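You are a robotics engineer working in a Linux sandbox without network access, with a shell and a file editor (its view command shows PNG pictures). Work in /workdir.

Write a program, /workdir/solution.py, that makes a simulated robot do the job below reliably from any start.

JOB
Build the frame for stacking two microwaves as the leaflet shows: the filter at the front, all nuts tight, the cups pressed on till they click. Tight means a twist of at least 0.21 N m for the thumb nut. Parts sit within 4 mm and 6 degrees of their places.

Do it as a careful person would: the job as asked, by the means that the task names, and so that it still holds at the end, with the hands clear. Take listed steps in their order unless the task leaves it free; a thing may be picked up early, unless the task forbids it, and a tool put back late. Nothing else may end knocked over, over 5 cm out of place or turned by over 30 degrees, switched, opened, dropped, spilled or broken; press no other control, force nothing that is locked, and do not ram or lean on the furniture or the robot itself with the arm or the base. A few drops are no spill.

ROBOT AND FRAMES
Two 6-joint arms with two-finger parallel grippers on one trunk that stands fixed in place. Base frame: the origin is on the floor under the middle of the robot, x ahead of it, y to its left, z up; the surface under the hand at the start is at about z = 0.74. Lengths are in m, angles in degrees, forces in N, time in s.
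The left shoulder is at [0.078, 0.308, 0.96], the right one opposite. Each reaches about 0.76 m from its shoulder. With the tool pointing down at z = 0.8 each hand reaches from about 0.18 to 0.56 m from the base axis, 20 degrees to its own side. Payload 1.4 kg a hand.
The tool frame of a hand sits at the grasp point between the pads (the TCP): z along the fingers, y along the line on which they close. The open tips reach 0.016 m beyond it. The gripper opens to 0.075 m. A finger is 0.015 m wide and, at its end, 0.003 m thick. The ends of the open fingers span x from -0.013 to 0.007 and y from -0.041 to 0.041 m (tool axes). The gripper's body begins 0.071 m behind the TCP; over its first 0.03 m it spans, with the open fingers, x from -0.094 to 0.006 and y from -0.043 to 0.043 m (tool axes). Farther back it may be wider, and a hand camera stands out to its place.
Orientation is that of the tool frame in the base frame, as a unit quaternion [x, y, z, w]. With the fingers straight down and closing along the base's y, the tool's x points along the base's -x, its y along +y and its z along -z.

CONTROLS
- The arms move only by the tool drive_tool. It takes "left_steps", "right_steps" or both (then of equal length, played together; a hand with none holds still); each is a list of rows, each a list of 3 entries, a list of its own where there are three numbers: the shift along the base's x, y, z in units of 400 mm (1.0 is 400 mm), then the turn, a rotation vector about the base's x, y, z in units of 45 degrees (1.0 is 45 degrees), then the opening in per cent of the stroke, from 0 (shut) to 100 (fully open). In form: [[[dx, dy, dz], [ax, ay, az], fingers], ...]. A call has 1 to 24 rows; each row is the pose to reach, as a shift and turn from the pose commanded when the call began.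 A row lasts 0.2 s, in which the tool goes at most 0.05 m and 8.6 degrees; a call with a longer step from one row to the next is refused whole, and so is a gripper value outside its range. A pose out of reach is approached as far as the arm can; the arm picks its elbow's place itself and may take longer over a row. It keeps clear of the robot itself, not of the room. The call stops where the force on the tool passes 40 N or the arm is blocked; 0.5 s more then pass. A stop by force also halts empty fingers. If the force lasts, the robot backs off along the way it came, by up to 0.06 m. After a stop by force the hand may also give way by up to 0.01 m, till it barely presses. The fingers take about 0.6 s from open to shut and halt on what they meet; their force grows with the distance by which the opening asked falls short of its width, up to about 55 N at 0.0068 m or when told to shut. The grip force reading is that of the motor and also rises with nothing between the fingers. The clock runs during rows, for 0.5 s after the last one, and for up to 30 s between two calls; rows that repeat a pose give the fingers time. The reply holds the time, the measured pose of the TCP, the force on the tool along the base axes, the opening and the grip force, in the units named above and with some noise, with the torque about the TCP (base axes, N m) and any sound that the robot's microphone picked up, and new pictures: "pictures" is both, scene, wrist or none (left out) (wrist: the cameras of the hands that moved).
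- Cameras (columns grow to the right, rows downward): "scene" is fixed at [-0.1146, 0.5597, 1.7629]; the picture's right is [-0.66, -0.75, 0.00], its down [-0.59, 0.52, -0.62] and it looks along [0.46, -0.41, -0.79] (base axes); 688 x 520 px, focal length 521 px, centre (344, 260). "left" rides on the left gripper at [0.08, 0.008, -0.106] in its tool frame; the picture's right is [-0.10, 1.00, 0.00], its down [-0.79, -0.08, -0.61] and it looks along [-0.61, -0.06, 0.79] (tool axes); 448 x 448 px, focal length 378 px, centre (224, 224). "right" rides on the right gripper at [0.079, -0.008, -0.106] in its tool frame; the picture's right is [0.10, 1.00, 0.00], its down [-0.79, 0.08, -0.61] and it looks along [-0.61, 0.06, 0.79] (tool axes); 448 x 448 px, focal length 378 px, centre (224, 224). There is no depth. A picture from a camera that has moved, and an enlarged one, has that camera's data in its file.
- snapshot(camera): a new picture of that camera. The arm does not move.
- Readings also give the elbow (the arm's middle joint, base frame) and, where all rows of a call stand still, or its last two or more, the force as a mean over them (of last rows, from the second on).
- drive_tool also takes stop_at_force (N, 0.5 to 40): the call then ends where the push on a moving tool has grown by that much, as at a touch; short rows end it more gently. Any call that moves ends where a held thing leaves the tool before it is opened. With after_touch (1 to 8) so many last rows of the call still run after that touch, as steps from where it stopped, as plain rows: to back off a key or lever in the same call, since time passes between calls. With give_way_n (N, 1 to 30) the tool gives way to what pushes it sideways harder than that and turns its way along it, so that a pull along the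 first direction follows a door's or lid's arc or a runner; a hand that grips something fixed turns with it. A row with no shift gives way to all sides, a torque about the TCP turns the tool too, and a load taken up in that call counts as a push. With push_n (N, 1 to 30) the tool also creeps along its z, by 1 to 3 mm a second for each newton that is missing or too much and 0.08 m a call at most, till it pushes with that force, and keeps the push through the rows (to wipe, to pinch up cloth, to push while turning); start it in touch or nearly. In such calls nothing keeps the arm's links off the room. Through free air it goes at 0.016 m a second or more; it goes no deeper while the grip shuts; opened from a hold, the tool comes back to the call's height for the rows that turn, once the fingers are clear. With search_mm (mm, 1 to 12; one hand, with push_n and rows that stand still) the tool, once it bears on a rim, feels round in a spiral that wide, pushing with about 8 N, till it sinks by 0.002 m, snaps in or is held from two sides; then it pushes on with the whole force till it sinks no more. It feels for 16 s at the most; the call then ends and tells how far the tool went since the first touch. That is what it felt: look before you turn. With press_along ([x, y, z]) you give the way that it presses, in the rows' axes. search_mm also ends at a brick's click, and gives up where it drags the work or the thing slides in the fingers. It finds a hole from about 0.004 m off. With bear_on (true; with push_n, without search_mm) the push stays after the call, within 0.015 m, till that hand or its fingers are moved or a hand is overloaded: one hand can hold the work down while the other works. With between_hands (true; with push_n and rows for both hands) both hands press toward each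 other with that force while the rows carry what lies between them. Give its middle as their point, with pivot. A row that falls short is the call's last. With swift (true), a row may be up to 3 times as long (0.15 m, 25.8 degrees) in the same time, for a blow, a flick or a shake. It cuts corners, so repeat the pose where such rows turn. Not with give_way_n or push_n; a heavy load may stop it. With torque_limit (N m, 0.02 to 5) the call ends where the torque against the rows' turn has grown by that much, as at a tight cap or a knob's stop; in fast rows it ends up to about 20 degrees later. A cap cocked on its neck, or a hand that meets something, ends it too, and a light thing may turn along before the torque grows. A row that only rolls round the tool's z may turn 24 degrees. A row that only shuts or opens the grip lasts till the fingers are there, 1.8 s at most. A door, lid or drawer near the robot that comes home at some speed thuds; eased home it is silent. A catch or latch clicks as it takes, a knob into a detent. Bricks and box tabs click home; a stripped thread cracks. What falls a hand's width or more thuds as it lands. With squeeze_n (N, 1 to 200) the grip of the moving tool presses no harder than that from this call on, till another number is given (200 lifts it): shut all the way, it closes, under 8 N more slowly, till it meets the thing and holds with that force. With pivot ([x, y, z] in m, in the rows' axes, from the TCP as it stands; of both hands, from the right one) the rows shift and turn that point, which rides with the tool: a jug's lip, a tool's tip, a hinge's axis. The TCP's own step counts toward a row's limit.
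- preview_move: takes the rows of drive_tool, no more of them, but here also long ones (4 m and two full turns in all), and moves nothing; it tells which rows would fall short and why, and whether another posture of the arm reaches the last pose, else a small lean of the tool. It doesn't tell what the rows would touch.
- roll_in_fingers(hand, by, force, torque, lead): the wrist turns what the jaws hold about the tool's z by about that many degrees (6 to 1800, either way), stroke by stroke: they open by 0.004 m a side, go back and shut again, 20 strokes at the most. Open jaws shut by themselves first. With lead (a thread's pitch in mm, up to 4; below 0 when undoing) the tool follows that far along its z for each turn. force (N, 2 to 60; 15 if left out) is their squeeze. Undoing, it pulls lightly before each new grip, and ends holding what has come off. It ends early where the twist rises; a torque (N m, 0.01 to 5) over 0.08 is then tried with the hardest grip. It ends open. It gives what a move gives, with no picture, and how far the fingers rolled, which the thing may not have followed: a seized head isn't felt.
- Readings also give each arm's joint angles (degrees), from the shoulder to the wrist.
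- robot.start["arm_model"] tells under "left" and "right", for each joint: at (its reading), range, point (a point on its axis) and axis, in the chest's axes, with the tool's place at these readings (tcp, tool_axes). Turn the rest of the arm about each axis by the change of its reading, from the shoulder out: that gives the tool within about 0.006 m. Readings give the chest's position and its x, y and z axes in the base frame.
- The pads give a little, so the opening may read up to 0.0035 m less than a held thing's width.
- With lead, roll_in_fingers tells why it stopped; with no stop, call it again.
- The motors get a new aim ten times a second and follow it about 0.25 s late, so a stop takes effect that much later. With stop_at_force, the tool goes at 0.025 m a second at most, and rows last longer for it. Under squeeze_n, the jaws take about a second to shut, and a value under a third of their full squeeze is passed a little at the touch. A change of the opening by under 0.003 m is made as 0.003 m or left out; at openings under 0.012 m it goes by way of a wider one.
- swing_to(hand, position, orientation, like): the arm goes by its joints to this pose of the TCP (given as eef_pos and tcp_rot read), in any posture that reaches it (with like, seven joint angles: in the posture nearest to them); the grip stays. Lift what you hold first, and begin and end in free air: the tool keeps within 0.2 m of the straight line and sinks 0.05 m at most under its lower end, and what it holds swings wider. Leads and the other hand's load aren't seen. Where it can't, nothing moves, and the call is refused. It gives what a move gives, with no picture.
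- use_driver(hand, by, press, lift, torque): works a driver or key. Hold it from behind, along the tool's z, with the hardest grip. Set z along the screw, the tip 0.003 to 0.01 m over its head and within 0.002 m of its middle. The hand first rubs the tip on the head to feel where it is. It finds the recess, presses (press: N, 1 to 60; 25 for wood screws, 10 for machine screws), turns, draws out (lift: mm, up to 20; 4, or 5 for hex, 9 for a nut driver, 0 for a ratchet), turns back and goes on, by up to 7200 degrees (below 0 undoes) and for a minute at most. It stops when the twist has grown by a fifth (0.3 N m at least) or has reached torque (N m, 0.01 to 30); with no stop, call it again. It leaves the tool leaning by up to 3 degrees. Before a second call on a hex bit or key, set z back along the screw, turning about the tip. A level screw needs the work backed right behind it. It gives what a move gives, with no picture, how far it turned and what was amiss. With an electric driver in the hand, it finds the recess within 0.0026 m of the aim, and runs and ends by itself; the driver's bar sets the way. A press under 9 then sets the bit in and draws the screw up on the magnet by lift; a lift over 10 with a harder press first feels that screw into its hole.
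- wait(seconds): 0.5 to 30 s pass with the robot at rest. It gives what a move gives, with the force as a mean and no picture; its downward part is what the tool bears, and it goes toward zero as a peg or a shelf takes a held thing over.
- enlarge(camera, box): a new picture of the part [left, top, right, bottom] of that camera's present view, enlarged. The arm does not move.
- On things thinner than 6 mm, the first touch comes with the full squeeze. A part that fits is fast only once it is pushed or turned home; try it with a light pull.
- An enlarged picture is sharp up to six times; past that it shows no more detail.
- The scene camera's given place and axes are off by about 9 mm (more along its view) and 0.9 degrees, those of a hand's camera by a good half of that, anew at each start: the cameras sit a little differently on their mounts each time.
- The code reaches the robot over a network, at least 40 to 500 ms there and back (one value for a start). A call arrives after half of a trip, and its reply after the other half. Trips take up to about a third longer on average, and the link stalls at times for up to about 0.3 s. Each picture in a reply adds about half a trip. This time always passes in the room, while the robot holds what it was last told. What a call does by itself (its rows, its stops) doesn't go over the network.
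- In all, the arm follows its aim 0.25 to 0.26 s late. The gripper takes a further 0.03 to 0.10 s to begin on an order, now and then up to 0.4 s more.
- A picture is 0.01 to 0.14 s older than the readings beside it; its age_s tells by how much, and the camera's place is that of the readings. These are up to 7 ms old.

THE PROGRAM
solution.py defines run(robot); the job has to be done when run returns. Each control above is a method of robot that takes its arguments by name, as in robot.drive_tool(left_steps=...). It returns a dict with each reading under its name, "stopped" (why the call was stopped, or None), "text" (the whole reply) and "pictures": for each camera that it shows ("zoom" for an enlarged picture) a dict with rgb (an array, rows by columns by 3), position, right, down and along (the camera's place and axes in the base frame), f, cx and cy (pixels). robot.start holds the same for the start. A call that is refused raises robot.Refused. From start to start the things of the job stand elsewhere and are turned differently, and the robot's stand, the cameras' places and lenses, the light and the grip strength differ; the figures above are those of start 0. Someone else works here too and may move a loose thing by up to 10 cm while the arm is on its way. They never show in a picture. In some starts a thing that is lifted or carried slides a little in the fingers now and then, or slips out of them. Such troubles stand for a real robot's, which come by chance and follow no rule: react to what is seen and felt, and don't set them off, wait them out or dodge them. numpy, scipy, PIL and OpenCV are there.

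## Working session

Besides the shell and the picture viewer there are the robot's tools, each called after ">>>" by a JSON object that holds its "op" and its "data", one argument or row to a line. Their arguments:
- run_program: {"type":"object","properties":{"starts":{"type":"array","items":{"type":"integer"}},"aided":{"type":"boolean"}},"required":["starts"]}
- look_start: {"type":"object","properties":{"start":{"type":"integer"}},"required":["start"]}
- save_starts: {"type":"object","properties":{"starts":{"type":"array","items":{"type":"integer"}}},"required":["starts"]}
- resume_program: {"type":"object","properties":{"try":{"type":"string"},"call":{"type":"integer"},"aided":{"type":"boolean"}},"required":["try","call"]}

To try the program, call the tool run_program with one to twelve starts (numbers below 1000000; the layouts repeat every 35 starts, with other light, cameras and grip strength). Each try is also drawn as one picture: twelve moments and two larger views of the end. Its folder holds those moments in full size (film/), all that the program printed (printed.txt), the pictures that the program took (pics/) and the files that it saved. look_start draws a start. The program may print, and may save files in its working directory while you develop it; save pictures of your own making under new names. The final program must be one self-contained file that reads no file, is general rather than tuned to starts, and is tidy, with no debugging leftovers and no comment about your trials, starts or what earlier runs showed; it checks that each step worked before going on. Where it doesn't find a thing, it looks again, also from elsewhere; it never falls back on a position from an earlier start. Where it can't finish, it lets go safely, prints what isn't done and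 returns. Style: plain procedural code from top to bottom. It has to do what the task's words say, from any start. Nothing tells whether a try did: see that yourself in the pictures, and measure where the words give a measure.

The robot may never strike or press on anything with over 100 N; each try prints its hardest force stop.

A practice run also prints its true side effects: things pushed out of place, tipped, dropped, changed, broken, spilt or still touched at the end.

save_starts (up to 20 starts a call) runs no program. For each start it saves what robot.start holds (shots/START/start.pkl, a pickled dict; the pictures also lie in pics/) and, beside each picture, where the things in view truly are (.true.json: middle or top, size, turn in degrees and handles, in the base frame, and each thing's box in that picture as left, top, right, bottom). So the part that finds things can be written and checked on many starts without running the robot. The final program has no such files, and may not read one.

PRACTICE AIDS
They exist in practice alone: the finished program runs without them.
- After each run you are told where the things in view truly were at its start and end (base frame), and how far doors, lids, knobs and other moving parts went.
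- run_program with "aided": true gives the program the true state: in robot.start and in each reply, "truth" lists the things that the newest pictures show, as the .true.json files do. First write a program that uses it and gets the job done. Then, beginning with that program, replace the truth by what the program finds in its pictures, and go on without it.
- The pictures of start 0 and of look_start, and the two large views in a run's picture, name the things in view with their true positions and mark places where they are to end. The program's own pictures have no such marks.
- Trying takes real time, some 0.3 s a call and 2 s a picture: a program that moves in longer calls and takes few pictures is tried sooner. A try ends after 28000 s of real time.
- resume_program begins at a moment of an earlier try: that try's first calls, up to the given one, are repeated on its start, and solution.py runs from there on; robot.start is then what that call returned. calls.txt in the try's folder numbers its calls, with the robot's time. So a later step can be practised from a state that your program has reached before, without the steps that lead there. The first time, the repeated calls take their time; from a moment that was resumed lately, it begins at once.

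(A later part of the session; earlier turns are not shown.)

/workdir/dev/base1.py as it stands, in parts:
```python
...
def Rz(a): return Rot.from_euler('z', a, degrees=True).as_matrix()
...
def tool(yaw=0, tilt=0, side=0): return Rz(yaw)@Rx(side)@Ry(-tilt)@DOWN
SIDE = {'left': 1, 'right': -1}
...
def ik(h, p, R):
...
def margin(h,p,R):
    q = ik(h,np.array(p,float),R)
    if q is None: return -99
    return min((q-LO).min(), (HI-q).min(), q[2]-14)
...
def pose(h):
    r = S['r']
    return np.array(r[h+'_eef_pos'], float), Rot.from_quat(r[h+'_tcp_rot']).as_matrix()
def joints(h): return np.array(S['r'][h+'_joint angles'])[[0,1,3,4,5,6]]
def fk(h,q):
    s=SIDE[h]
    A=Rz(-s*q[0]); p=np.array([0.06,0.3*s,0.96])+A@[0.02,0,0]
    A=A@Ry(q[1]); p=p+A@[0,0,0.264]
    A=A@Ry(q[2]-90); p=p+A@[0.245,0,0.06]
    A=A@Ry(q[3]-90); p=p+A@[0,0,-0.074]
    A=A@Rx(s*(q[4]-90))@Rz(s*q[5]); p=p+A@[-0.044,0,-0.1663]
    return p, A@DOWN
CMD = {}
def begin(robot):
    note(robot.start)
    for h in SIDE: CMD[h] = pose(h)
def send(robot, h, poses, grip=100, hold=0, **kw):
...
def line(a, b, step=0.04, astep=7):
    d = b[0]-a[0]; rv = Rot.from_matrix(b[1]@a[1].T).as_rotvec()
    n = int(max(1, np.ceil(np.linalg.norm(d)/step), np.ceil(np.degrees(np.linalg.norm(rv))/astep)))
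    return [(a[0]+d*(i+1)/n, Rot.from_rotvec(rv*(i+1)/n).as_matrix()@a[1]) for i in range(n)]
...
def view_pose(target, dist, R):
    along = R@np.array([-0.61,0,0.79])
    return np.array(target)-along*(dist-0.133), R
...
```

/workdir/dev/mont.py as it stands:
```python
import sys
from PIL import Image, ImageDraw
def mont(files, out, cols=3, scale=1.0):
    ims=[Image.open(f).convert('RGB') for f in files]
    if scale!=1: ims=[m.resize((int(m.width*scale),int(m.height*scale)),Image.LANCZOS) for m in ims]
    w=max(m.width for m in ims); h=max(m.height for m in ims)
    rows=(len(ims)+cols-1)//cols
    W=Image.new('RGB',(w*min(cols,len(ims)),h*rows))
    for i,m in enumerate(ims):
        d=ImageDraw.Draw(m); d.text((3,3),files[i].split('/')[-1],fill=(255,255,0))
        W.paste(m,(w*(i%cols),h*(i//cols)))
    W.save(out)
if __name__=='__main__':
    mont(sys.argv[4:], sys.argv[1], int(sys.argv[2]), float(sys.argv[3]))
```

```bash
cd /workdir; ls runs/005_start0/pics/*.png | tr '\n' ' '; ls -la --time-style=full-iso runs/005_start0/pics/*.png | awk '{print $7,$9}' | sed -n '4p;$p'; python3 dev/mont.py m.png 4 1 $(ls runs/005_start0/pics/*.png | sed -n 4,19p)
```

```text
runs/005_start0/pics/000_left.png runs/005_start0/pics/000_right.png runs/005_start0/pics/000_scene.png runs/005_start0/pics/002_left.png runs/005_start0/pics/003_zoom.png runs/005_start0/pics/005_left.png runs/005_start0/pics/006_zoom.png runs/005_start0/pics/009_left.png runs/005_start0/pics/010_zoom.png runs/005_start0/pics/012_left.png runs/005_start0/pics/013_zoom.png runs/005_start0/pics/015_left.png runs/005_start0/pics/016_zoom.png runs/005_start0/pics/019_left.png runs/005_start0/pics/020_zoom.png runs/005_start0/pics/022_left.png runs/005_start0/pics/023_zoom.png runs/005_start0/pics/025_left.png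 runs/005_start0/pics/026_zoom.png runs/005_start0/pics/029_left.png runs/005_start0/pics/031_left.png runs/005_start0/pics/032_zoom.png runs/005_start0/pics/033_zoom.png runs/005_start0/pics/034_zoom.png runs/005_start0/pics/035_zoom.png runs/005_start0/pics/036_zoom.png runs/005_start0/pics/037_zoom.png runs/005_start0/pics/038_zoom.png runs/005_start0/pics/039_zoom.png runs/005_start0/pics/040_zoom.png runs/005_start0/pics/041_scene.png 00:00:00.000000000 runs/005_start0/pics/002_left.png
00:00:00.000000000 runs/005_start0/pics/041_scene.png
```

View /workdir/m.png

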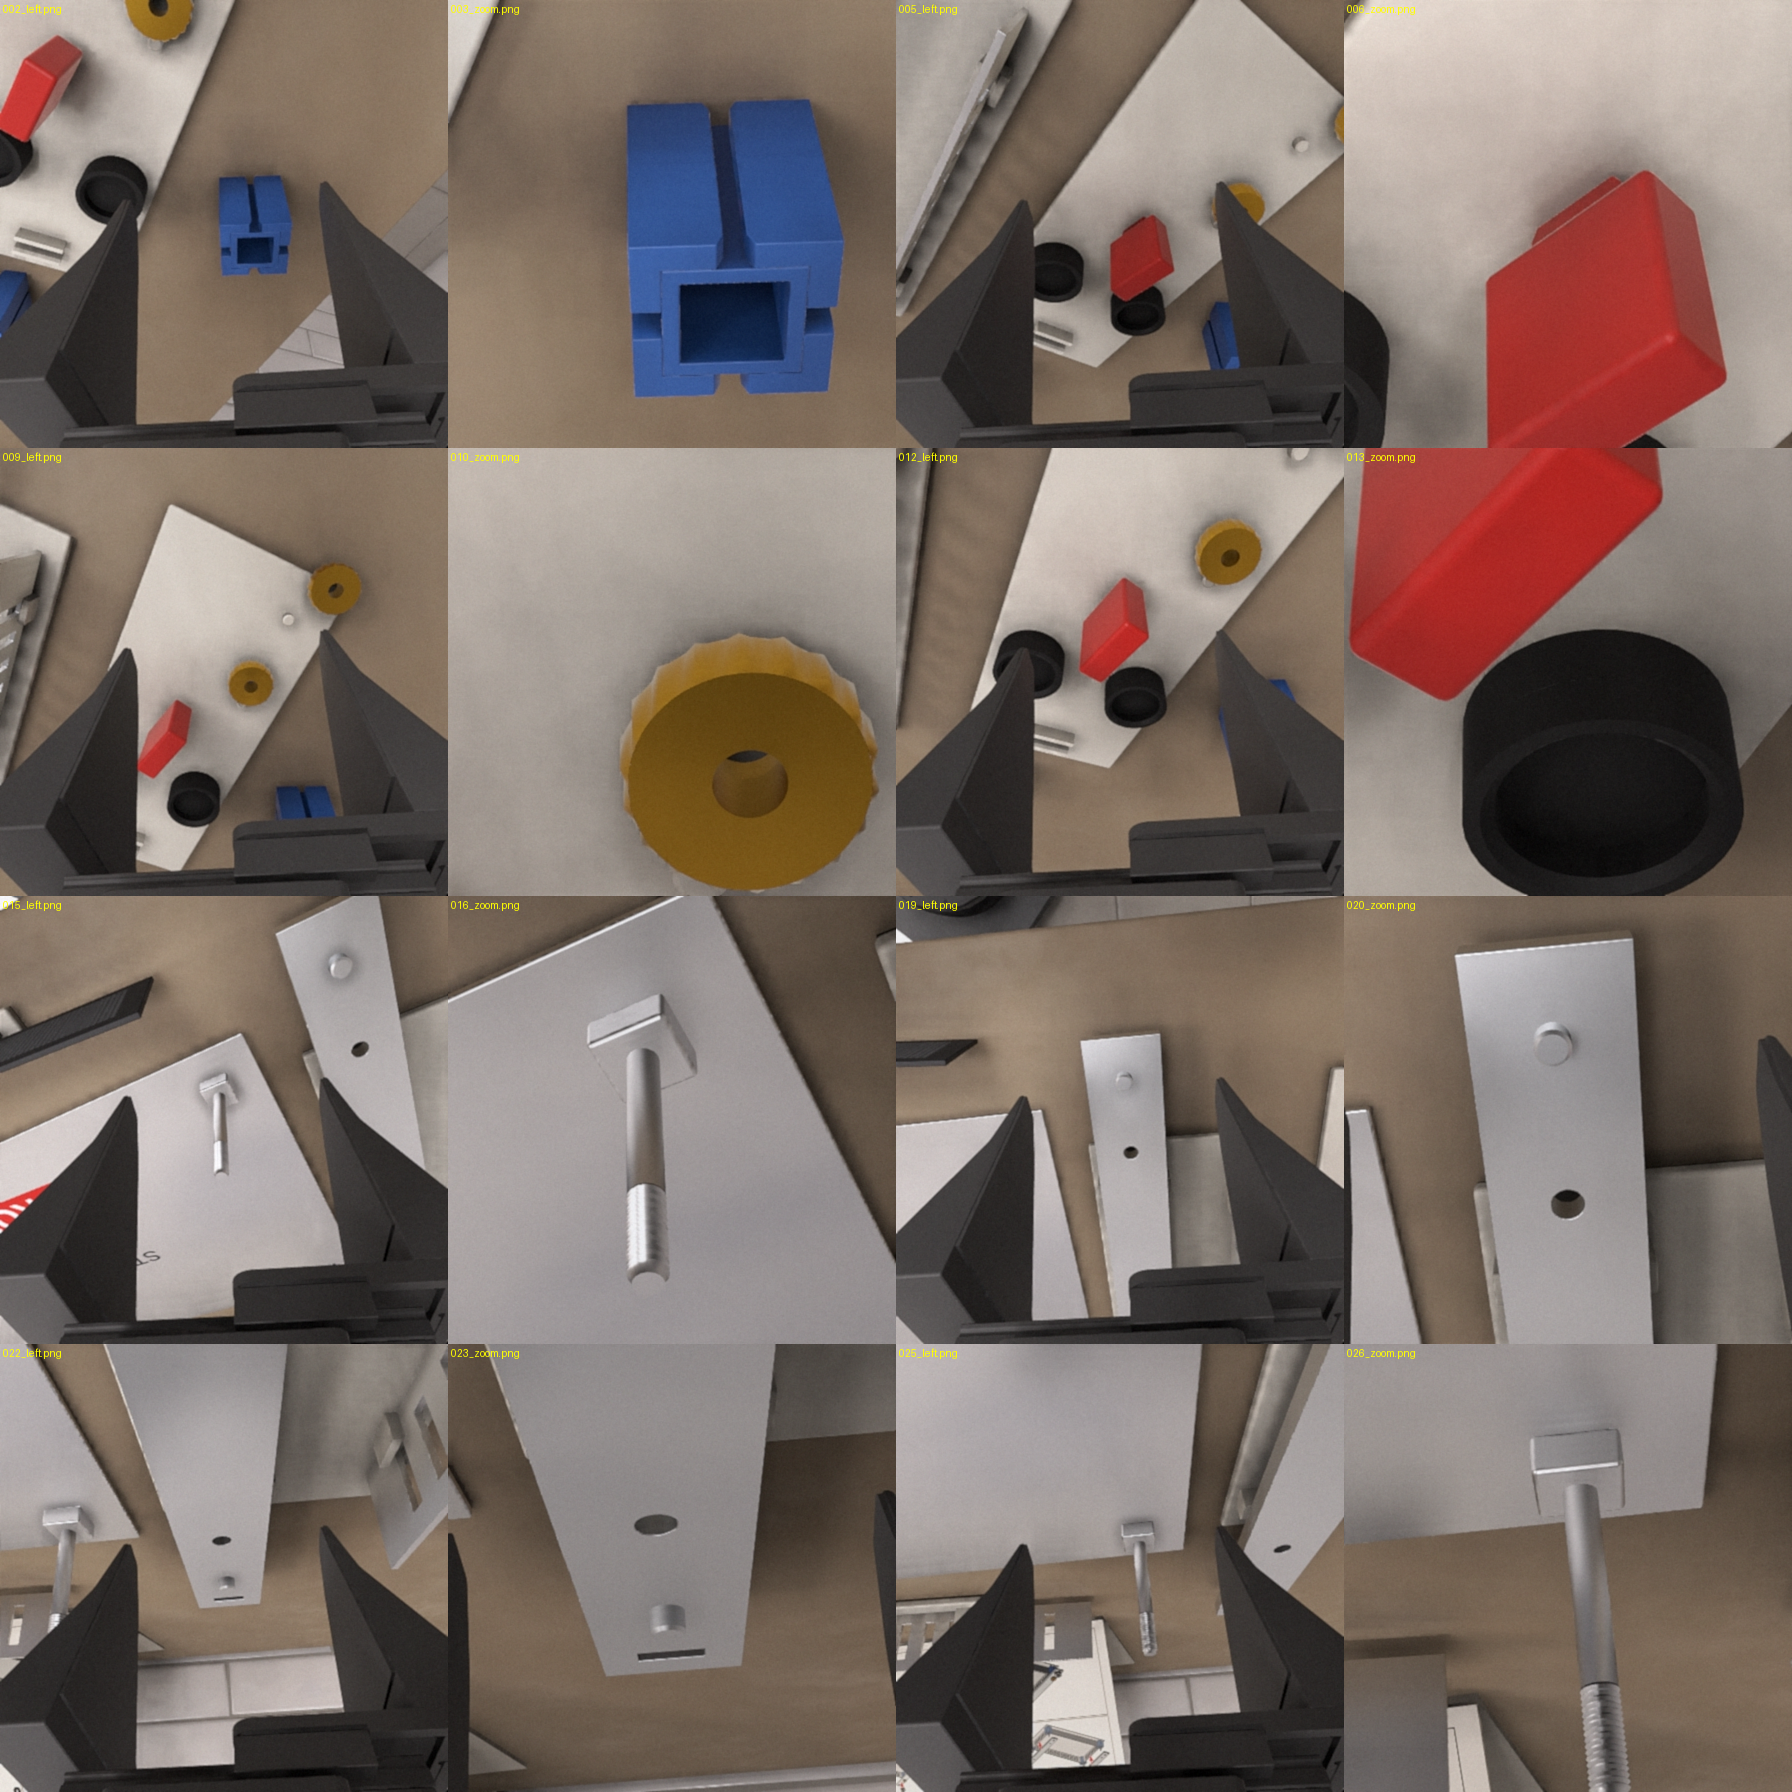

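```bash
cd /workdir; python3 - <<'EOF'
from PIL import Image
P='runs/005_start0/pics/'
W=Image.new('RGB',(448*4,448*3))
k=32
for j in range(3):
    for i in range(3):
        W.paste(Image.open(P+f'{k:03d}_zoom.png'),(448*i,448*j)); k+=1
W.paste(Image.open(P+'029_left.png'),(448*3,0)); W.paste(Image.open(P+'031_left.png'),(448*3,448))
W.rotate(180).save('m.png')
EOF
```

```text
(no output)
```

View /workdir/m.png

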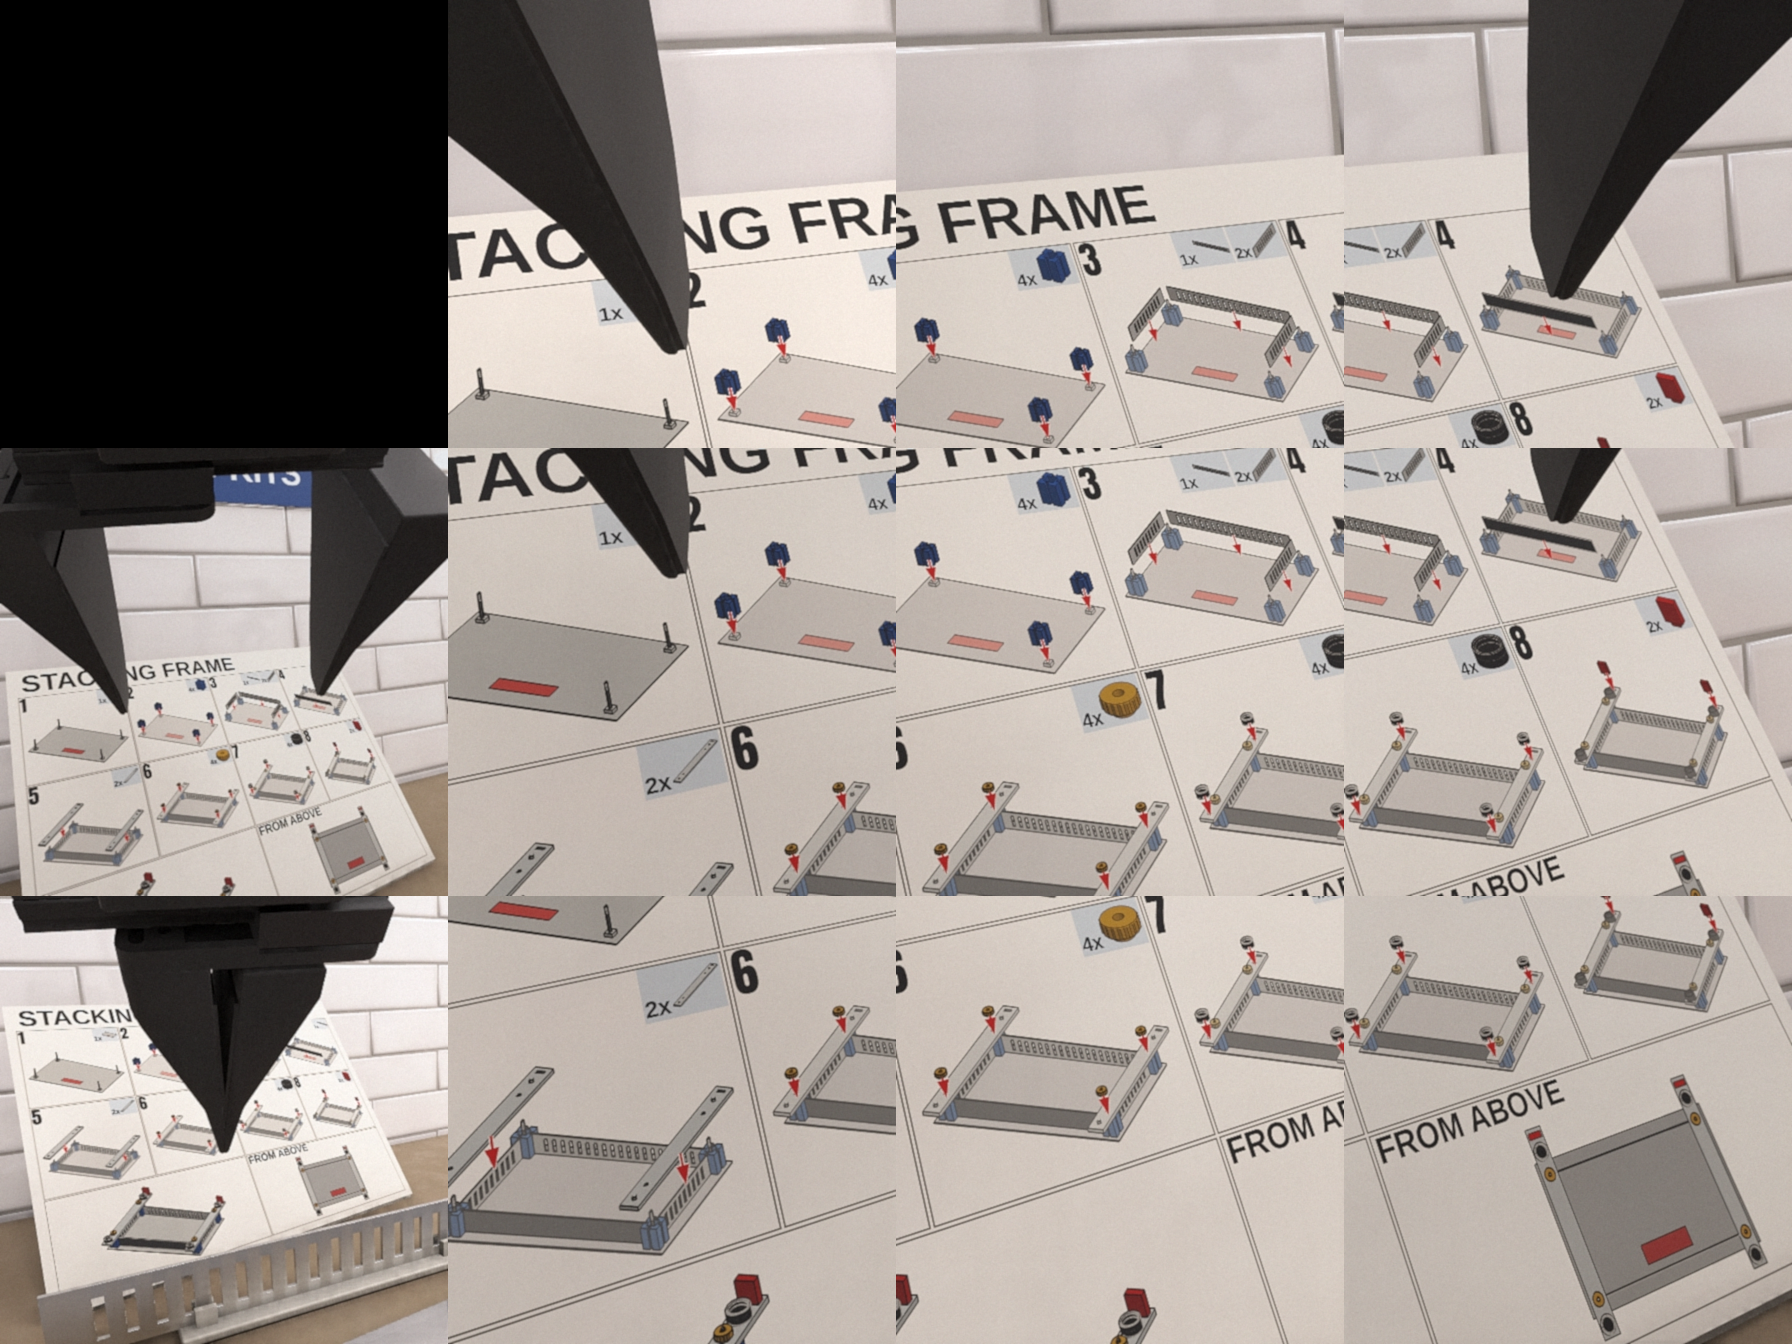

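```bash
cd /workdir; cat dev/base1.py > solution.py; cat >> solution.py <<'EOF'
def jmove(robot,h,p,R,grip=100,hold=2):
    q0=ik(h,*CMD[h]); q1=ik(h,np.array(p,float),R)
    n=2
    while True:
        P=[fk(h,q0+(q1-q0)*i/n) for i in range(n+1)]
        if all(len(line(P[i],P[i+1],0.045,8))==1 for i in range(n)): break
        n+=1
    if min(x[0][2] for x in P)<0.87: return None
    return send(robot,h,P[1:],grip,hold)
def run(robot):
    begin(robot)
    pl=[t for t in robot.start['truth'] if t['name']=='stacking plate'][0]
    c=np.array(pl['centre']); c[2]=0.743
    rng=np.random.default_rng(1)
    D=[]
    for h,s in SIDE.items(): jmove(robot,h,[0.25,0.5*s,0.97],tool(30*s,5))
    for h,s in SIDE.items():
        n=0
        while n<26:
            tg=c+[rng.choice([-0.12,0.12]),s*rng.choice([0.0,0.2,0.2,-0.15]),0]+rng.normal(0,0.02,3)*[1,1,0]
            R=tool(rng.uniform(-100,100),rng.uniform(-20,30),rng.uniform(-25,25))
            p,R=view_pose(tg,rng.uniform(0.3,0.45),R)
            if margin(h,p,R)<5 or p[2]<0.9 or p[0]<0.24 or p[0]>0.62: continue
            cam=p+R@[0.08,0,-0.106]
            if cam[0]<0.2: continue
            t0=time.time()
            r=jmove(robot,h,p,R)
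            if r is None: continue
            t1=time.time()
            pic=robot.snapshot(camera=h)['pictures'][h]
            print(h,n,'t %.2f %.2f'%(t1-t0,time.time()-t1),r['t'],joints(h),np.round(joints(h)-ik(h,p,R),1))
            D.append(dict(h=h,pic=pic,q=joints(h),pose=pose(h),cmd=CMD[h],f=r[h+'_contact_force']))
            n+=1
        jmove(robot,h,[0.25,0.5*s,0.97],tool(30*s,5))
    pickle.dump((pl,D),open('cal.pkl','wb'))
EOF
```

```text
(no output)
```

>>> {"op": "run_program", "data": {
  "starts": [0,1],
  "aided": true
}}

```text
start 0: the program ran to its end; ended at 169 s after 108 calls; force stops 0; side effects: none; picture: runs/006_start0/film.png
truly, at the start (base frame, m): stacking plate middle [0.495, 0.01, 0.781], turned -89.0 degrees; air filter middle [0.263, 0.022, 0.772], turned -94.0 degrees; short vent panel middle [0.488, 0.4, 0.772], turned 0.0 degrees; top rail middle [0.497, 0.325, 0.768], turned -90.0 degrees; rear stop middle [0.444, 0.512, 0.772], turned -13.0 degrees; corner pillar middle [0.485, 0.642, 0.765], turned 26.0 degrees; corner pillar middle [0.642, 0.497, 0.765], turned -77.0 degrees; long vent panel middle [0.706, -0.015, 0.772], turned -93.0 degrees; short vent panel middle [0.506, -0.382, 0.772], turned -2.0 degrees; top rail middle [0.518, -0.307, 0.768], turned -92.0 degrees; rear stop middle [0.259, -0.616, 0.764], turned -58.0 degrees; corner pillar middle [0.284, -0.382, 0.765], turned 95.0 degrees; corner pillar middle [0.461, -0.655, 0.765], turned 165.0 degrees; thumb nut middle [0.318, 0.565, 0.755], turned -48.0 degrees; foot cup middle [0.502, 0.556, 0.757], turned -90.0 degrees; thumb nut middle [0.394, 0.549, 0.755], turned 10.0 degrees
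truly, at the end (base frame, m): stacking plate middle [0.495, 0.01, 0.781], turned -89.0 degrees; air filter middle [0.263, 0.022, 0.772], turned -94.0 degrees; short vent panel middle [0.488, 0.4, 0.772], turned 0.0 degrees; top rail middle [0.497, 0.325, 0.768], turned -90.0 degrees; corner pillar middle [0.485, 0.642, 0.765], turned 26.0 degrees; corner pillar middle [0.642, 0.497, 0.765], turned -77.0 degrees; long vent panel middle [0.706, -0.015, 0.772], turned -93.0 degrees; short vent panel middle [0.506, -0.382, 0.772], turned -2.0 degrees; top rail middle [0.518, -0.307, 0.768], turned -92.0 degrees; rear stop middle [0.259, -0.616, 0.764], turned -58.0 degrees; corner pillar middle [0.284, -0.382, 0.765], turned 95.0 degrees; corner pillar middle [0.461, -0.655, 0.765], turned 165.0 degrees; thumb nut middle [0.318, 0.565, 0.755], turned -48.0 degrees; foot cup middle [0.502, 0.556, 0.757], turned -90.0 degrees; thumb nut middle [0.292, -0.533, 0.755], turned -89.0 degrees; foot cup middle [0.464, -0.447, 0.757], turned 10.0 degrees
 105.5  68.9  84.9 -34.7] [-0.1  0.6 -0.5  0.5 -0.1  0.5]
right 0 t 1.87 0.65 86.6 [  9.    1.8  96.9  82.1 101.6 -73.8] [-0.2  0.4  0.2 -0.2 -0.3  0.4]
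right 1 t 2.55 0.57 91.8 [ 42.2  33.1  75.3  60.7  75.2 106.2] [-0.3 -0.3  0.1  0.4  0.3 -0.4]
right 2 t 0.85 0.39 93.7 [28.8 19.3 94.3 47.1 94.1 81.3] [ 0.1  1.2 -0.4  0.1 -0.1  0.4]
right 3 t 2.03 0.55 98.4 [ 44.4  14.4  99.3  51.6  89.1 -46.6] [-0.2  0.6 -0.4 -0.   0.1  0.2]
right 4 t 1.11 0.40 100.9 [  0.5 -22.4 143.   36.9  83.6 -94.1] [ 0.8 -0.  -0.2  0.3  0.5  0.7]
right 5 t 2.27 0.56 106.0 [ 46.5  52.8  43.5  61.7 101.6 100.8] [-0.2 -0.3 -0.4  0.2 -0.3 -0.4]
right 6 t 0.90 0.39 108.1 [ 22.2  42.3  57.1  63.2  89.8 101. ] [ 0.2  1.1 -0.1 -0.   0.6 -0.2]
right 7 t 1.28 0.42 111.0 [25.2 22.3 93.8 76.  88.2 44.1] [-0.1  1.  -0.3 -0.3  0.   0.3]
right 8 t 1.02 0.54 113.3 [41.  44.1 52.9 74.8 99.9 19.4] [-0.1  0.1 -0.9  0.5 -0.1  0.3]
right 9 t 1.54 0.42 117.0 [14.  23.5 90.9 43.5 76.5 83.3] [ 0.2  0.7 -0.3  0.4  0.3 -0.4]
right 10 t 0.70 0.39 118.7 [ 13.6  45.6  55.6  62.6  79.1 103.2] [ 0.2 -0.8  0.9 -0.7 -0.4 -0.4]
right 11 t 2.49 0.60 124.3 [ 22.8  31.9  76.5  81.1  80.1 -54.4] [-0.1  0.6 -0.  -0.3  0.   0.4]
right 12 t 2.13 0.44 129.0 [ 20.1   5.7 111.   62.   73.4  84. ] [ 0.1  0.8 -0.4  0.3  0.3 -0.5]
right 13 t 2.65 0.60 134.5 [ -1.6  23.5  90.1  44.1  87.2 -98.2] [ 0.1 -0.3  0.   0.6 -0.3 -0.1]
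right 14 t 1.56 0.43 137.8 [41.6 47.3 53.  61.6 85.6 12.2] [ 0.  -1.4  1.6 -0.9  0.3 -0.2]
right 15 t 1.71 0.54 141.7 [ 21.5  -6.3 103.8  71.7  72.   98. ] [ 0.2  0.4 -0.2 -0.   0.3 -0.4]
right 16 t 1.34 0.40 144.8 [ 2.9 32.2 69.2 77.1 73.2  4.5] [ 0.2 -0.6  0.7 -0.3 -0.1  0.3]
right 17 t 0.84 0.39 146.6 [25.2 17.9 95.3 56.9 96.7 22.7] [ 0.1  0.7 -0.5  0.3 -0.2 -0.1]
right 18 t 0.89 0.40 148.7 [35.3 58.1 33.8 81.6 95.2  9. ] [-0.1 -1.3  2.9 -1.2  0.2  0.4]
right 19 t 0.99 0.54 151.0 [ 31.8  12.2 100.8  65.8  87.1 -40.4] [ 0.3  0.6 -0.7  0.6  0.2  0.4]
right 20 t 0.99 0.42 153.3 [ 29.6   5.3 106.6  75.9 101.9  -7.5] [ 0.4  0.6 -0.2 -0.2 -0.1 -0.3]
right 21 t 1.02 0.41 155.6 [11.3 21.3 97.6 75.9 77.7  4.7] [ 0.3 -0.7  0.6 -0.5  0.7 -0.3]
right 22 t 0.99 0.41 157.9 [ 29.    9.1 107.2  65.9  86.1  61.4] [-0.4  0.5 -0.3  0.2 -0.3 -0.4]
right 23 t 1.00 0.56 160.2 [ 7.7 48.3 46.8 81.8 77.2 33.1] [ 0.2 -0.1 -0.4 -0.1  0.6  0.3]
right 24 t 1.09 0.37 162.8 [ 14.1  15.2 102.6  72.5  93.7  -6.9] [-0.1  0.9 -0.4 -0.2 -0.1  0.3]
right 25 t 1.02 0.39 165.3 [27.2 51.5 43.2 76.5 86.4 15. ] [-0.1 -1.3  1.7 -1.   0.4 -0.4]

start 1: the program ran to its end; ended at 179 s after 108 calls; force stops 0; side effects: none; picture: runs/006_start1/film.png
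truly, at the start (base frame, m): stacking plate middle [0.438, 0.003, 0.781], turned -86.0 degrees; air filter middle [0.215, 0.063, 0.772], turned -95.0 degrees; short vent panel middle [0.492, 0.398, 0.772], turned -2.0 degrees; top rail middle [0.497, 0.322, 0.768], turned -92.0 degrees; rear stop middle [0.77, 0.434, 0.764], turned 3.0 degrees; corner pillar middle [0.219, 0.579, 0.765], turned -117.0 degrees; corner pillar middle [0.315, 0.467, 0.773], turned 24.0 degrees; long vent panel middle [0.662, -0.039, 0.772], turned -92.0 degrees; short vent panel middle [0.466, -0.396, 0.772], turned -2.0 degrees; top rail middle [0.478, -0.321, 0.768], turned -92.0 degrees; rear stop middle [0.222, -0.556, 0.764], turned -29.0 degrees; corner pillar middle [0.489, -0.636, 0.765], turned -14.0 degrees; corner pillar middle [0.311, -0.641, 0.765], turned -34.0 degrees; thumb nut middle [0.298, 0.537, 0.755], turned -90.0 degrees; foot cup middle [0.442, 0.543, 0.757], turned 24.0 degrees; thumb nut middle [0.369, 0.555, 0.755], turned 13.0 degrees
truly, at the end (base frame, m): stacking plate middle [0.438, 0.003, 0.781], turned -86.0 degrees; air filter middle [0.215, 0.063, 0.772], turned -95.0 degrees; short vent panel middle [0.492, 0.398, 0.772], turned -2.0 degrees; top rail middle [0.497, 0.322, 0.768], turned -92.0 degrees; rear stop middle [0.77, 0.434, 0.764], turned 3.0 degrees; corner pillar middle [0.219, 0.579, 0.765], turned -117.0 degrees; corner pillar middle [0.315, 0.467, 0.773], turned 24.0 degrees; long vent panel middle [0.662, -0.039, 0.772], turned -92.0 degrees; short vent panel middle [0.466, -0.396, 0.772], turned -2.0 degrees; top rail middle [0.478, -0.321, 0.768], turned -92.0 degrees; rear stop middle [0.222, -0.556, 0.764], turned -29.0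 degrees; corner pillar middle [0.489, -0.636, 0.765], turned -14.0 degrees; corner pillar middle [0.311, -0.641, 0.765], turned -34.0 degrees; thumb nut middle [0.298, 0.537, 0.755], turned -90.0 degrees; foot cup middle [0.442, 0.543, 0.757], turned 24.0 degrees; thumb nut middle [0.369, 0.555, 0.755], turned 13.0 degrees
 -0.1  0.   0.2 -0.5]
right 0 t 2.06 0.44 84.1 [ 13.9 -15.9 131.3  54.1  75.5 -59.4] [ 0.1  0.2 -0.5  0.3  0.5  0.7]
right 1 t 2.18 0.61 88.9 [ 45.3  24.1  76.4  55.9  86.  110.6] [-0.2 -0.7  0.5 -0.2 -0.4 -0.5]
right 2 t 1.14 0.43 91.5 [16.7 42.4 60.2 76.  89.3 42.6] [ 0.  -0.7  0.4 -0.5 -0.3  0.2]
right 3 t 1.73 0.62 95.3 [ 15.6  13.6 109.7  72.6  99.2 -56.9] [ 0.1  0.8 -0.6  0.1 -0.4  0.3]
right 4 t 2.08 0.43 100.0 [  9.8   9.1 111.8  64.   71.   61. ] [ 0.1  0.4 -0.1 -0.   0.4 -0.3]
right 5 t 2.51 0.61 105.2 [  6.6 -24.8 131.9  57.3  93.1 -89.4] [ 0.1 -0.  -0.3  0.3 -0.2  0.1]
right 6 t 1.06 0.39 107.6 [ 19.7   0.4 118.9  61.8  75.4 -48.3] [-0.  -0.4  0.6 -0.5  0.3 -0.3]
right 7 t 1.98 0.59 112.2 [ 47.4  22.1  91.9  53.9  76.  111.3] [-0.1 -0.5  0.5  0.3  0.1 -0.3]
right 8 t 0.88 0.45 114.3 [ 32.5   7.1 108.3  45.4  95.3  84.9] [ 0.   0.2 -0.2  0.6 -0.2  0.4]
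right 9 t 2.27 0.59 119.2 [ 51.    5.1 110.   50.   90.8 -40.4] [-0.2  0.6 -0.6 -0.   0.1  0.1]
right 10 t 1.33 0.41 122.0 [ -3.4 -38.7 150.2  46.5  82.1 -97.7] [ 0.1  0.1 -0.4  0.6  0.2  0. ]
right 11 t 2.34 0.61 127.2 [ 51.1  38.7  68.3  52.1 103.2 105.4] [-0.1 -0.9  0.7 -0.2 -0.3 -0.1]
right 12 t 1.01 0.47 129.5 [ 24.4  27.5  79.5  54.5  90.5 103.7] [ 0.4  1.  -0.9 -0.1  0.7  0.6]
right 13 t 1.15 0.41 132.1 [ 21.3   9.1 102.6  80.3  74.8  62.5] [ 0.4  0.7 -0.7  0.2  0.7  0.5]
right 14 t 1.65 0.58 135.3 [ 45.4  30.4  75.8  66.8 100.2  24.1] [-0.1 -0.8  1.1 -0.2 -0.4  0.6]
right 15 t 1.68 0.45 139.2 [ 15.   11.2 106.9  39.4  76.9  84.1] [ 0.   0.6 -0.3  0.3  0.2 -0.6]
right 16 t 0.75 0.39 141.0 [ 14.4  30.   81.3  52.5  79.4 104.3] [ 0.2 -1.   1.1 -0.6 -0.3 -0.2]
right 17 t 2.34 0.58 146.4 [ 25.3  19.   94.7  74.9  79.5 -51.9] [-0.3  0.3 -0.  -0.5 -0.2  0.2]
right 18 t 2.12 0.43 151.2 [ 23.1  -7.2 123.4  61.2  73.6  87.5] [ 0.   0.3 -0.1  0.1  0.3 -0.2]
right 19 t 2.46 0.60 156.9 [ -3.   11.3 106.6  39.8  86.7 -99.3] [ 0.1 -0.4  0.5  0.2 -0.2  0.2]
right 20 t 1.53 0.42 160.3 [45.8 34.5 74.9 52.3 86.3 16.1] [ 0.1 -0.9  0.8 -0.5 -0.3 -0.3]
right 21 t 1.16 0.43 163.2 [ 2.2 19.4 88.8 70.9 73.8  3.8] [ 0.2  0.3  0.3 -0.5  0.5  0.3]
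right 22 t 1.13 0.56 166.0 [-14.5  41.3  63.2  81.   72.3 -74.7] [ 0.2 -0.9  0.6 -0.3  0.2  0.5]
right 23 t 1.80 0.46 170.2 [26.7 30.8 89.2 82.  84.1 70.8] [-0.4  0.8 -0.6  0.  -0.2 -0.6]
right 24 t 1.24 0.45 173.1 [ 28.4   6.2 109.4  54.7  97.3  26.4] [-0.1  0.5 -0.2  0.1 -0.2  0.3]
right 25 t 0.88 0.61 175.1 [38.7 39.2 66.  67.6 95.8 12.5] [-0.1 -1.2  0.9 -0.2  0.4  0.4]
```

```bash
cd /workdir; cat > dev/vis0.py <<'EOF'
import numpy as np, cv2
from scipy.spatial.transform import Rotation as Rot
from scipy.ndimage import gaussian_filter1d
def T(p=(0,0,0), R=None):
    M=np.eye(4); M[:3,3]=p
    if R is not None: M[:3,:3]=R
    return M
def twist(x): return T(x[:3], Rot.from_rotvec(x[3:]).as_matrix())
def untwist(M): return np.r_[M[:3,3], Rot.from_matrix(M[:3,:3]).as_rotvec()]
inv=np.linalg.inv
def xf(M,P): return np.asarray(P)@M[:3,:3].T+M[:3,3]
def cam_pose(pic):
    R=np.array([pic['right'],pic['down'],pic['along']],float).T
    return T(pic['position'], Rot.from_matrix(R).as_matrix())
def project(pic,X):
    z=np.maximum(X[...,2:],1e-3)
    return X[...,:2]/z*pic['f']+[pic['cx'],pic['cy']]
def rect(cx,cy,z,a,b):
    c=[(cx-a,cy-b,z),(cx+a,cy-b,z),(cx+a,cy+b,z),(cx-a,cy+b,z)]
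    return [(c[i],c[(i+1)%4]) for i in range(4)]
def samples(model, eye, pic, M, spacing):
    P=[];D=[];K=[]
    segs=[(np.array(a,float),np.array(b,float),k) for k,(a,b) in enumerate(model['lines'])]
    for j,(x,y,z0,z1,r) in enumerate(model.get('cyl',[])):
        v=eye[:2]-[x,y]; d=np.hypot(*v)
        if d<=r*1.01: continue
        for s in (1,-1):
            a=np.arctan2(v[1],v[0])+s*np.arccos(r/d)
            segs.append((np.array([x+r*np.cos(a),y+r*np.sin(a),z0]),np.array([x+r*np.cos(a),y+r*np.sin(a),z1]),100+2*j+(s>0)))
    for a,b,k in segs:
        t=np.linspace(0,1,60)[:,None]; X=xf(M,a+(b-a)*t); u=project(pic,X)
        ok=(X[:,2]>0.03)&(u>-30).all(1)&(u<np.array(pic['rgb'].shape[1::-1])+30).all(1)
        L=np.r_[0,np.cumsum(np.linalg.norm(np.diff(u,axis=0),axis=1)*(ok[1:]&ok[:-1]))]
        n=int(L[-1]/spacing)
        if n<1: continue
        tt=np.interp((np.arange(n)+.5)/n*L[-1],L,t[:,0])[:,None]
        P.append(a+(b-a)*tt); D.append(np.tile((b-a)/np.linalg.norm(b-a),(n,1))); K+= [k]*n
    if not P: return np.zeros((0,3)),np.zeros((0,3)),np.zeros(0,int)
    return np.vstack(P),np.vstack(D),np.array(K)
def profiles(img,u,n,L):
    t=np.c_[-n[:,1],n[:,0]]; s=np.arange(-L-2,L+3)
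    G=(u[:,None,None]+n[:,None,None]*s[None,None,:,None]+t[:,None,None]*np.array([-2,-1,0,1,2.])[None,:,None,None]-0.5).astype(np.float32)
    V=cv2.remap(img,G[...,0].reshape(len(u),-1),G[...,1].reshape(len(u),-1),cv2.INTER_LINEAR,borderMode=cv2.BORDER_REPLICATE)
    return V.reshape(len(u),5,len(s),-1).mean(1)
def fit(pic, model, M, C, img, mask, spacing=6, levels=(40,12,5,3), rng=np.random.default_rng(0)):
    """M: object->camera; C prior cov of twist in camera frame"""
    M0=M.copy(); Ci=inv(C); post=C
    for L in levels:
        P,D,K=samples(model,inv(M)[:3,3],pic,M,spacing)
        X=xf(M,P); u=project(pic,X); t=project(pic,xf(M,P+D*1e-4))-u; t/=np.linalg.norm(t,axis=1)[:,None]; n=np.c_[t[:,1],-t[:,0]]
        ui=np.round(u).astype(int); ok=(ui>=2).all(1)&(ui<446).all(1); ok[ok]=mask[ui[ok,1],ui[ok,0]]
        X,u,n,K,P=X[ok],u[ok],n[ok],K[ok],P[ok]
        if len(X)<10: return None
        g=np.c_[n*pic['f']/X[:,2:], -(n*X[:,:2]).sum(1)*pic['f']/X[:,2]**2]
        J=np.c_[g,np.cross(X,g)]
        V=profiles(img,u,n,L); Mk=profiles(mask.astype(np.float32),u,n,L)[...,0]>0.99
        E=np.linalg.norm(gaussian_filter1d(V,1.0,axis=1,order=1),axis=2)*Mk
        x0=untwist(M@inv(M0))
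        if L>6:
            sc=gaussian_filter1d(np.minimum(E,0.03)/0.03,L/15,axis=1)
            mu=-x0 if L==levels[0] else np.zeros(6); cov=C if L==levels[0] else inv(Ci+J.T@J/len(J)/(L/3)**2)
            for it in range(6):
                d=rng.multivariate_normal(mu,cov,3000)
                idx=np.clip(np.round(d@J.T).astype(int)+L+2,0,2*L+4)
                s=sc[np.arange(len(J)),idx].sum(1)-0.5*(((d+x0)@Ci)*(d+x0)).sum(1)
                top=d[np.argsort(-s)[:40]]; mu=top[0]; cov=np.cov((top).T)+cov*0.03
            M=twist(mu)@M; continue
        k=np.argmax((E*np.exp(-0.5*((np.arange(2*L+5)-L-2)/(L*0.8))**2))[:,1:-1],axis=1)+1; i=np.arange(len(k))
        a,b,c=E[i,k-1],E[i,k],E[i,k+1]
        r=k-L-2+np.clip(0.5*(a-c)/np.minimum(a-2*b+c,-1e-9),-1,1)
        w0=np.clip(b/0.02,0,1)**2*(b>=a)*(b>=c)
        d=np.zeros(6)
        for sg in (2,1.5,1,0.7,0.7):
            w=w0/(1+((r-J@d)/sg)**2)**2/0.5**2
            H=(J.T*w)@J+Ci; d=np.linalg.solve(H,(J.T*w)@r-Ci@x0)
        M=twist(d)@M; post=inv(H)
    res=r-J@d
    return dict(M=M,post=post,res=res,w=w*0.25,u=u+n*r[:,None],n=n,K=K,P=P)
def draw(pic,model,M,img=None,col=(0,255,0),sc=1):
    if img is None: img=cv2.resize(np.ascontiguousarray(pic['rgb']),None,fx=sc,fy=sc)
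    P,D,K=samples(model,inv(M)[:3,3],pic,M,4)
    for u in project(pic,xf(M,P)): cv2.circle(img,tuple(np.round((u*sc-0.5)*16).astype(int)),8,col,-1,cv2.LINE_AA,4)
    return img
def prep(pic):
    a=np.log(pic['rgb'].astype(np.float32)+12)
    l=a.mean(2,keepdims=True)
    return np.concatenate([l*0.7,(a-l)*2.5],2)
EOF
cat > /tmp/t.py <<'EOF'
exec(open('/workdir/dev/base1.py').read()); exec(open('/workdir/dev/vis0.py').read())
pl,D=pickle.load(open('runs/006_start0/cal.pkl','rb'))
for h in SIDE:
    m=np.median([d['pic']['rgb'] for d in D if d['h']==h],axis=0).astype(np.uint8)
    mx=np.percentile([d['pic']['rgb'].max(2) for d in D if d['h']==h],75,axis=0)
    cv2.imwrite(f'/tmp/mask_{h}.png',(mx<105).astype(np.uint8)*255)
W=T([*pl['centre'][:2],0.74],Rz(pl['yaw']+90))
model=dict(lines=rect(0,0,0.003,.16,.26),cyl=[(x,y,0.011,0.083,0.004) for x in (-.13,.13) for y in (-.23,.23)])
ims=[draw(d['pic'],model,inv(cam_pose(d['pic']))@W) for d in D[0:4]+D[26:30]]
im=np.vstack([np.hstack(ims[:4]),np.hstack(ims[4:])])
cv2.imwrite('m.png',im[...,::-1])
EOF
python3 /tmp/t.py
```

```text
(no output)
```

View /workdir/m.png

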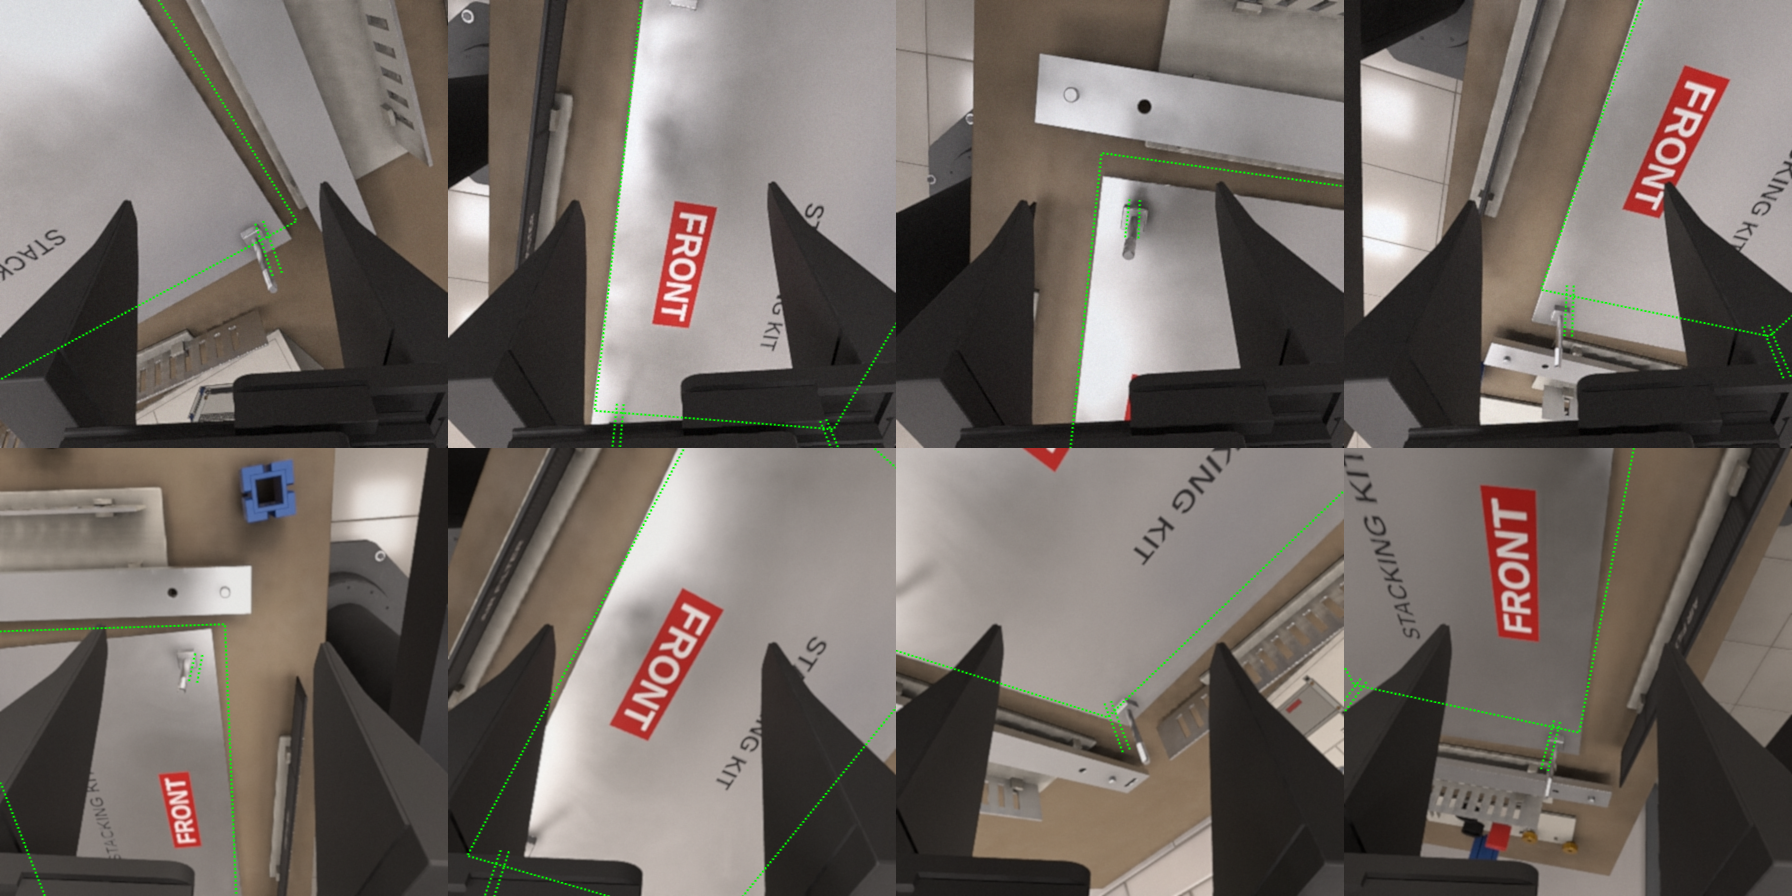

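```bash
cd /workdir; cat > dev/cal0.py <<'EOF'
exec(open('/workdir/dev/base1.py').read()); exec(open('/workdir/dev/vis0.py').read())
from scipy.optimize import least_squares
run=sys.argv[1]
pl,D=pickle.load(open(f'/workdir/runs/{run}/cal.pkl','rb'))
MASK={}
for h in SIDE:
    mx=np.percentile([d['pic']['rgb'].max(2) for d in D if d['h']==h],80,axis=0)
    MASK[h]=cv2.dilate((mx<100).astype(np.uint8),np.ones((9,9)))==0
def label(pic):
    a=pic['rgb'].astype(float); m=(a[...,0]>1.8*a[...,1])&(a[...,0]>1.8*a[...,2])&(a[...,0]>80)
    cs,_=cv2.findContours(m.astype(np.uint8),cv2.RETR_EXTERNAL,cv2.CHAIN_APPROX_NONE)
    for c in cs:
        if cv2.contourArea(c)<1200: continue
        q=cv2.approxPolyDP(c,3,True)[:,0].astype(float)+0.5
        if len(q)==4 and q.min()>3 and q.max()<445: return q
for d in D:
    d['lab']=label(d['pic']); d['T']=T(*d['pose']); d['mount']=inv(d['T'])@cam_pose(d['pic'])
for h in SIDE:
    m=np.array([untwist(d['mount']) for d in D if d['h']==h]); print(h,'mount',m.mean(0),m.std(0))
    print('fk-read', np.array([untwist(inv(d['T'])@T(*fk(h,d['q']))) for d in D if d['h']==h]).std(0))
W=T([*pl['centre'][:2],0.74],Rz(pl['yaw']+90))
for d in D:
    if d['lab'] is None: continue
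    C=inv(W)@cam_pose(d['pic']); r=np.c_[(d['lab']-224)/d['pic']['f'],np.ones(4)]@C[:3,:3].T
    P=C[:3,3]+r*((0.003-C[2,3])/r[:,2:]); print(d['h'],P.mean(0),np.linalg.norm(P-np.roll(P,1,0),axis=1))
EOF
python3 dev/cal0.py 006_start0
```

```text
left mount [ 0.079   0.0077 -0.1054 -0.4972 -0.5473  1.6008] [0.0004 0.0005 0.0002 0.0012 0.001  0.0007]
fk-read [0.0002 0.0002 0.0002 0.0011 0.0011 0.0009]
right mount [ 0.0795 -0.0074 -0.1069 -0.534  -0.4836  1.4143] [0.0005 0.0004 0.0002 0.0009 0.0011 0.0008]
fk-read [0.0003 0.0002 0.0003 0.001  0.001  0.001 ]
left [-0.0898 -0.0334  0.003 ] [0.0373 0.1461 0.0377 0.1464]
left [-0.0881 -0.0391  0.003 ] [0.1441 0.0366 0.1433 0.0386]
left [-0.0704 -0.0372  0.003 ] [0.1445 0.04   0.1412 0.0402]
left [-0.0795 -0.0422  0.003 ] [0.153 0.038 0.152 0.039]
right [-0.0862  0.019   0.003 ] [0.0397 0.1405 0.0396 0.1414]
right [-0.0824  0.015   0.003 ] [0.0401 0.1422 0.0385 0.1446]
right [-0.0758  0.0317  0.003 ] [0.042  0.1536 0.0424 0.1535]
right [-0.0819  0.0256  0.003 ] [0.0421 0.1382 0.0404 0.141 ]
right [-0.0755  0.0298  0.003 ] [0.0409 0.1489 0.0408 0.1507]
```

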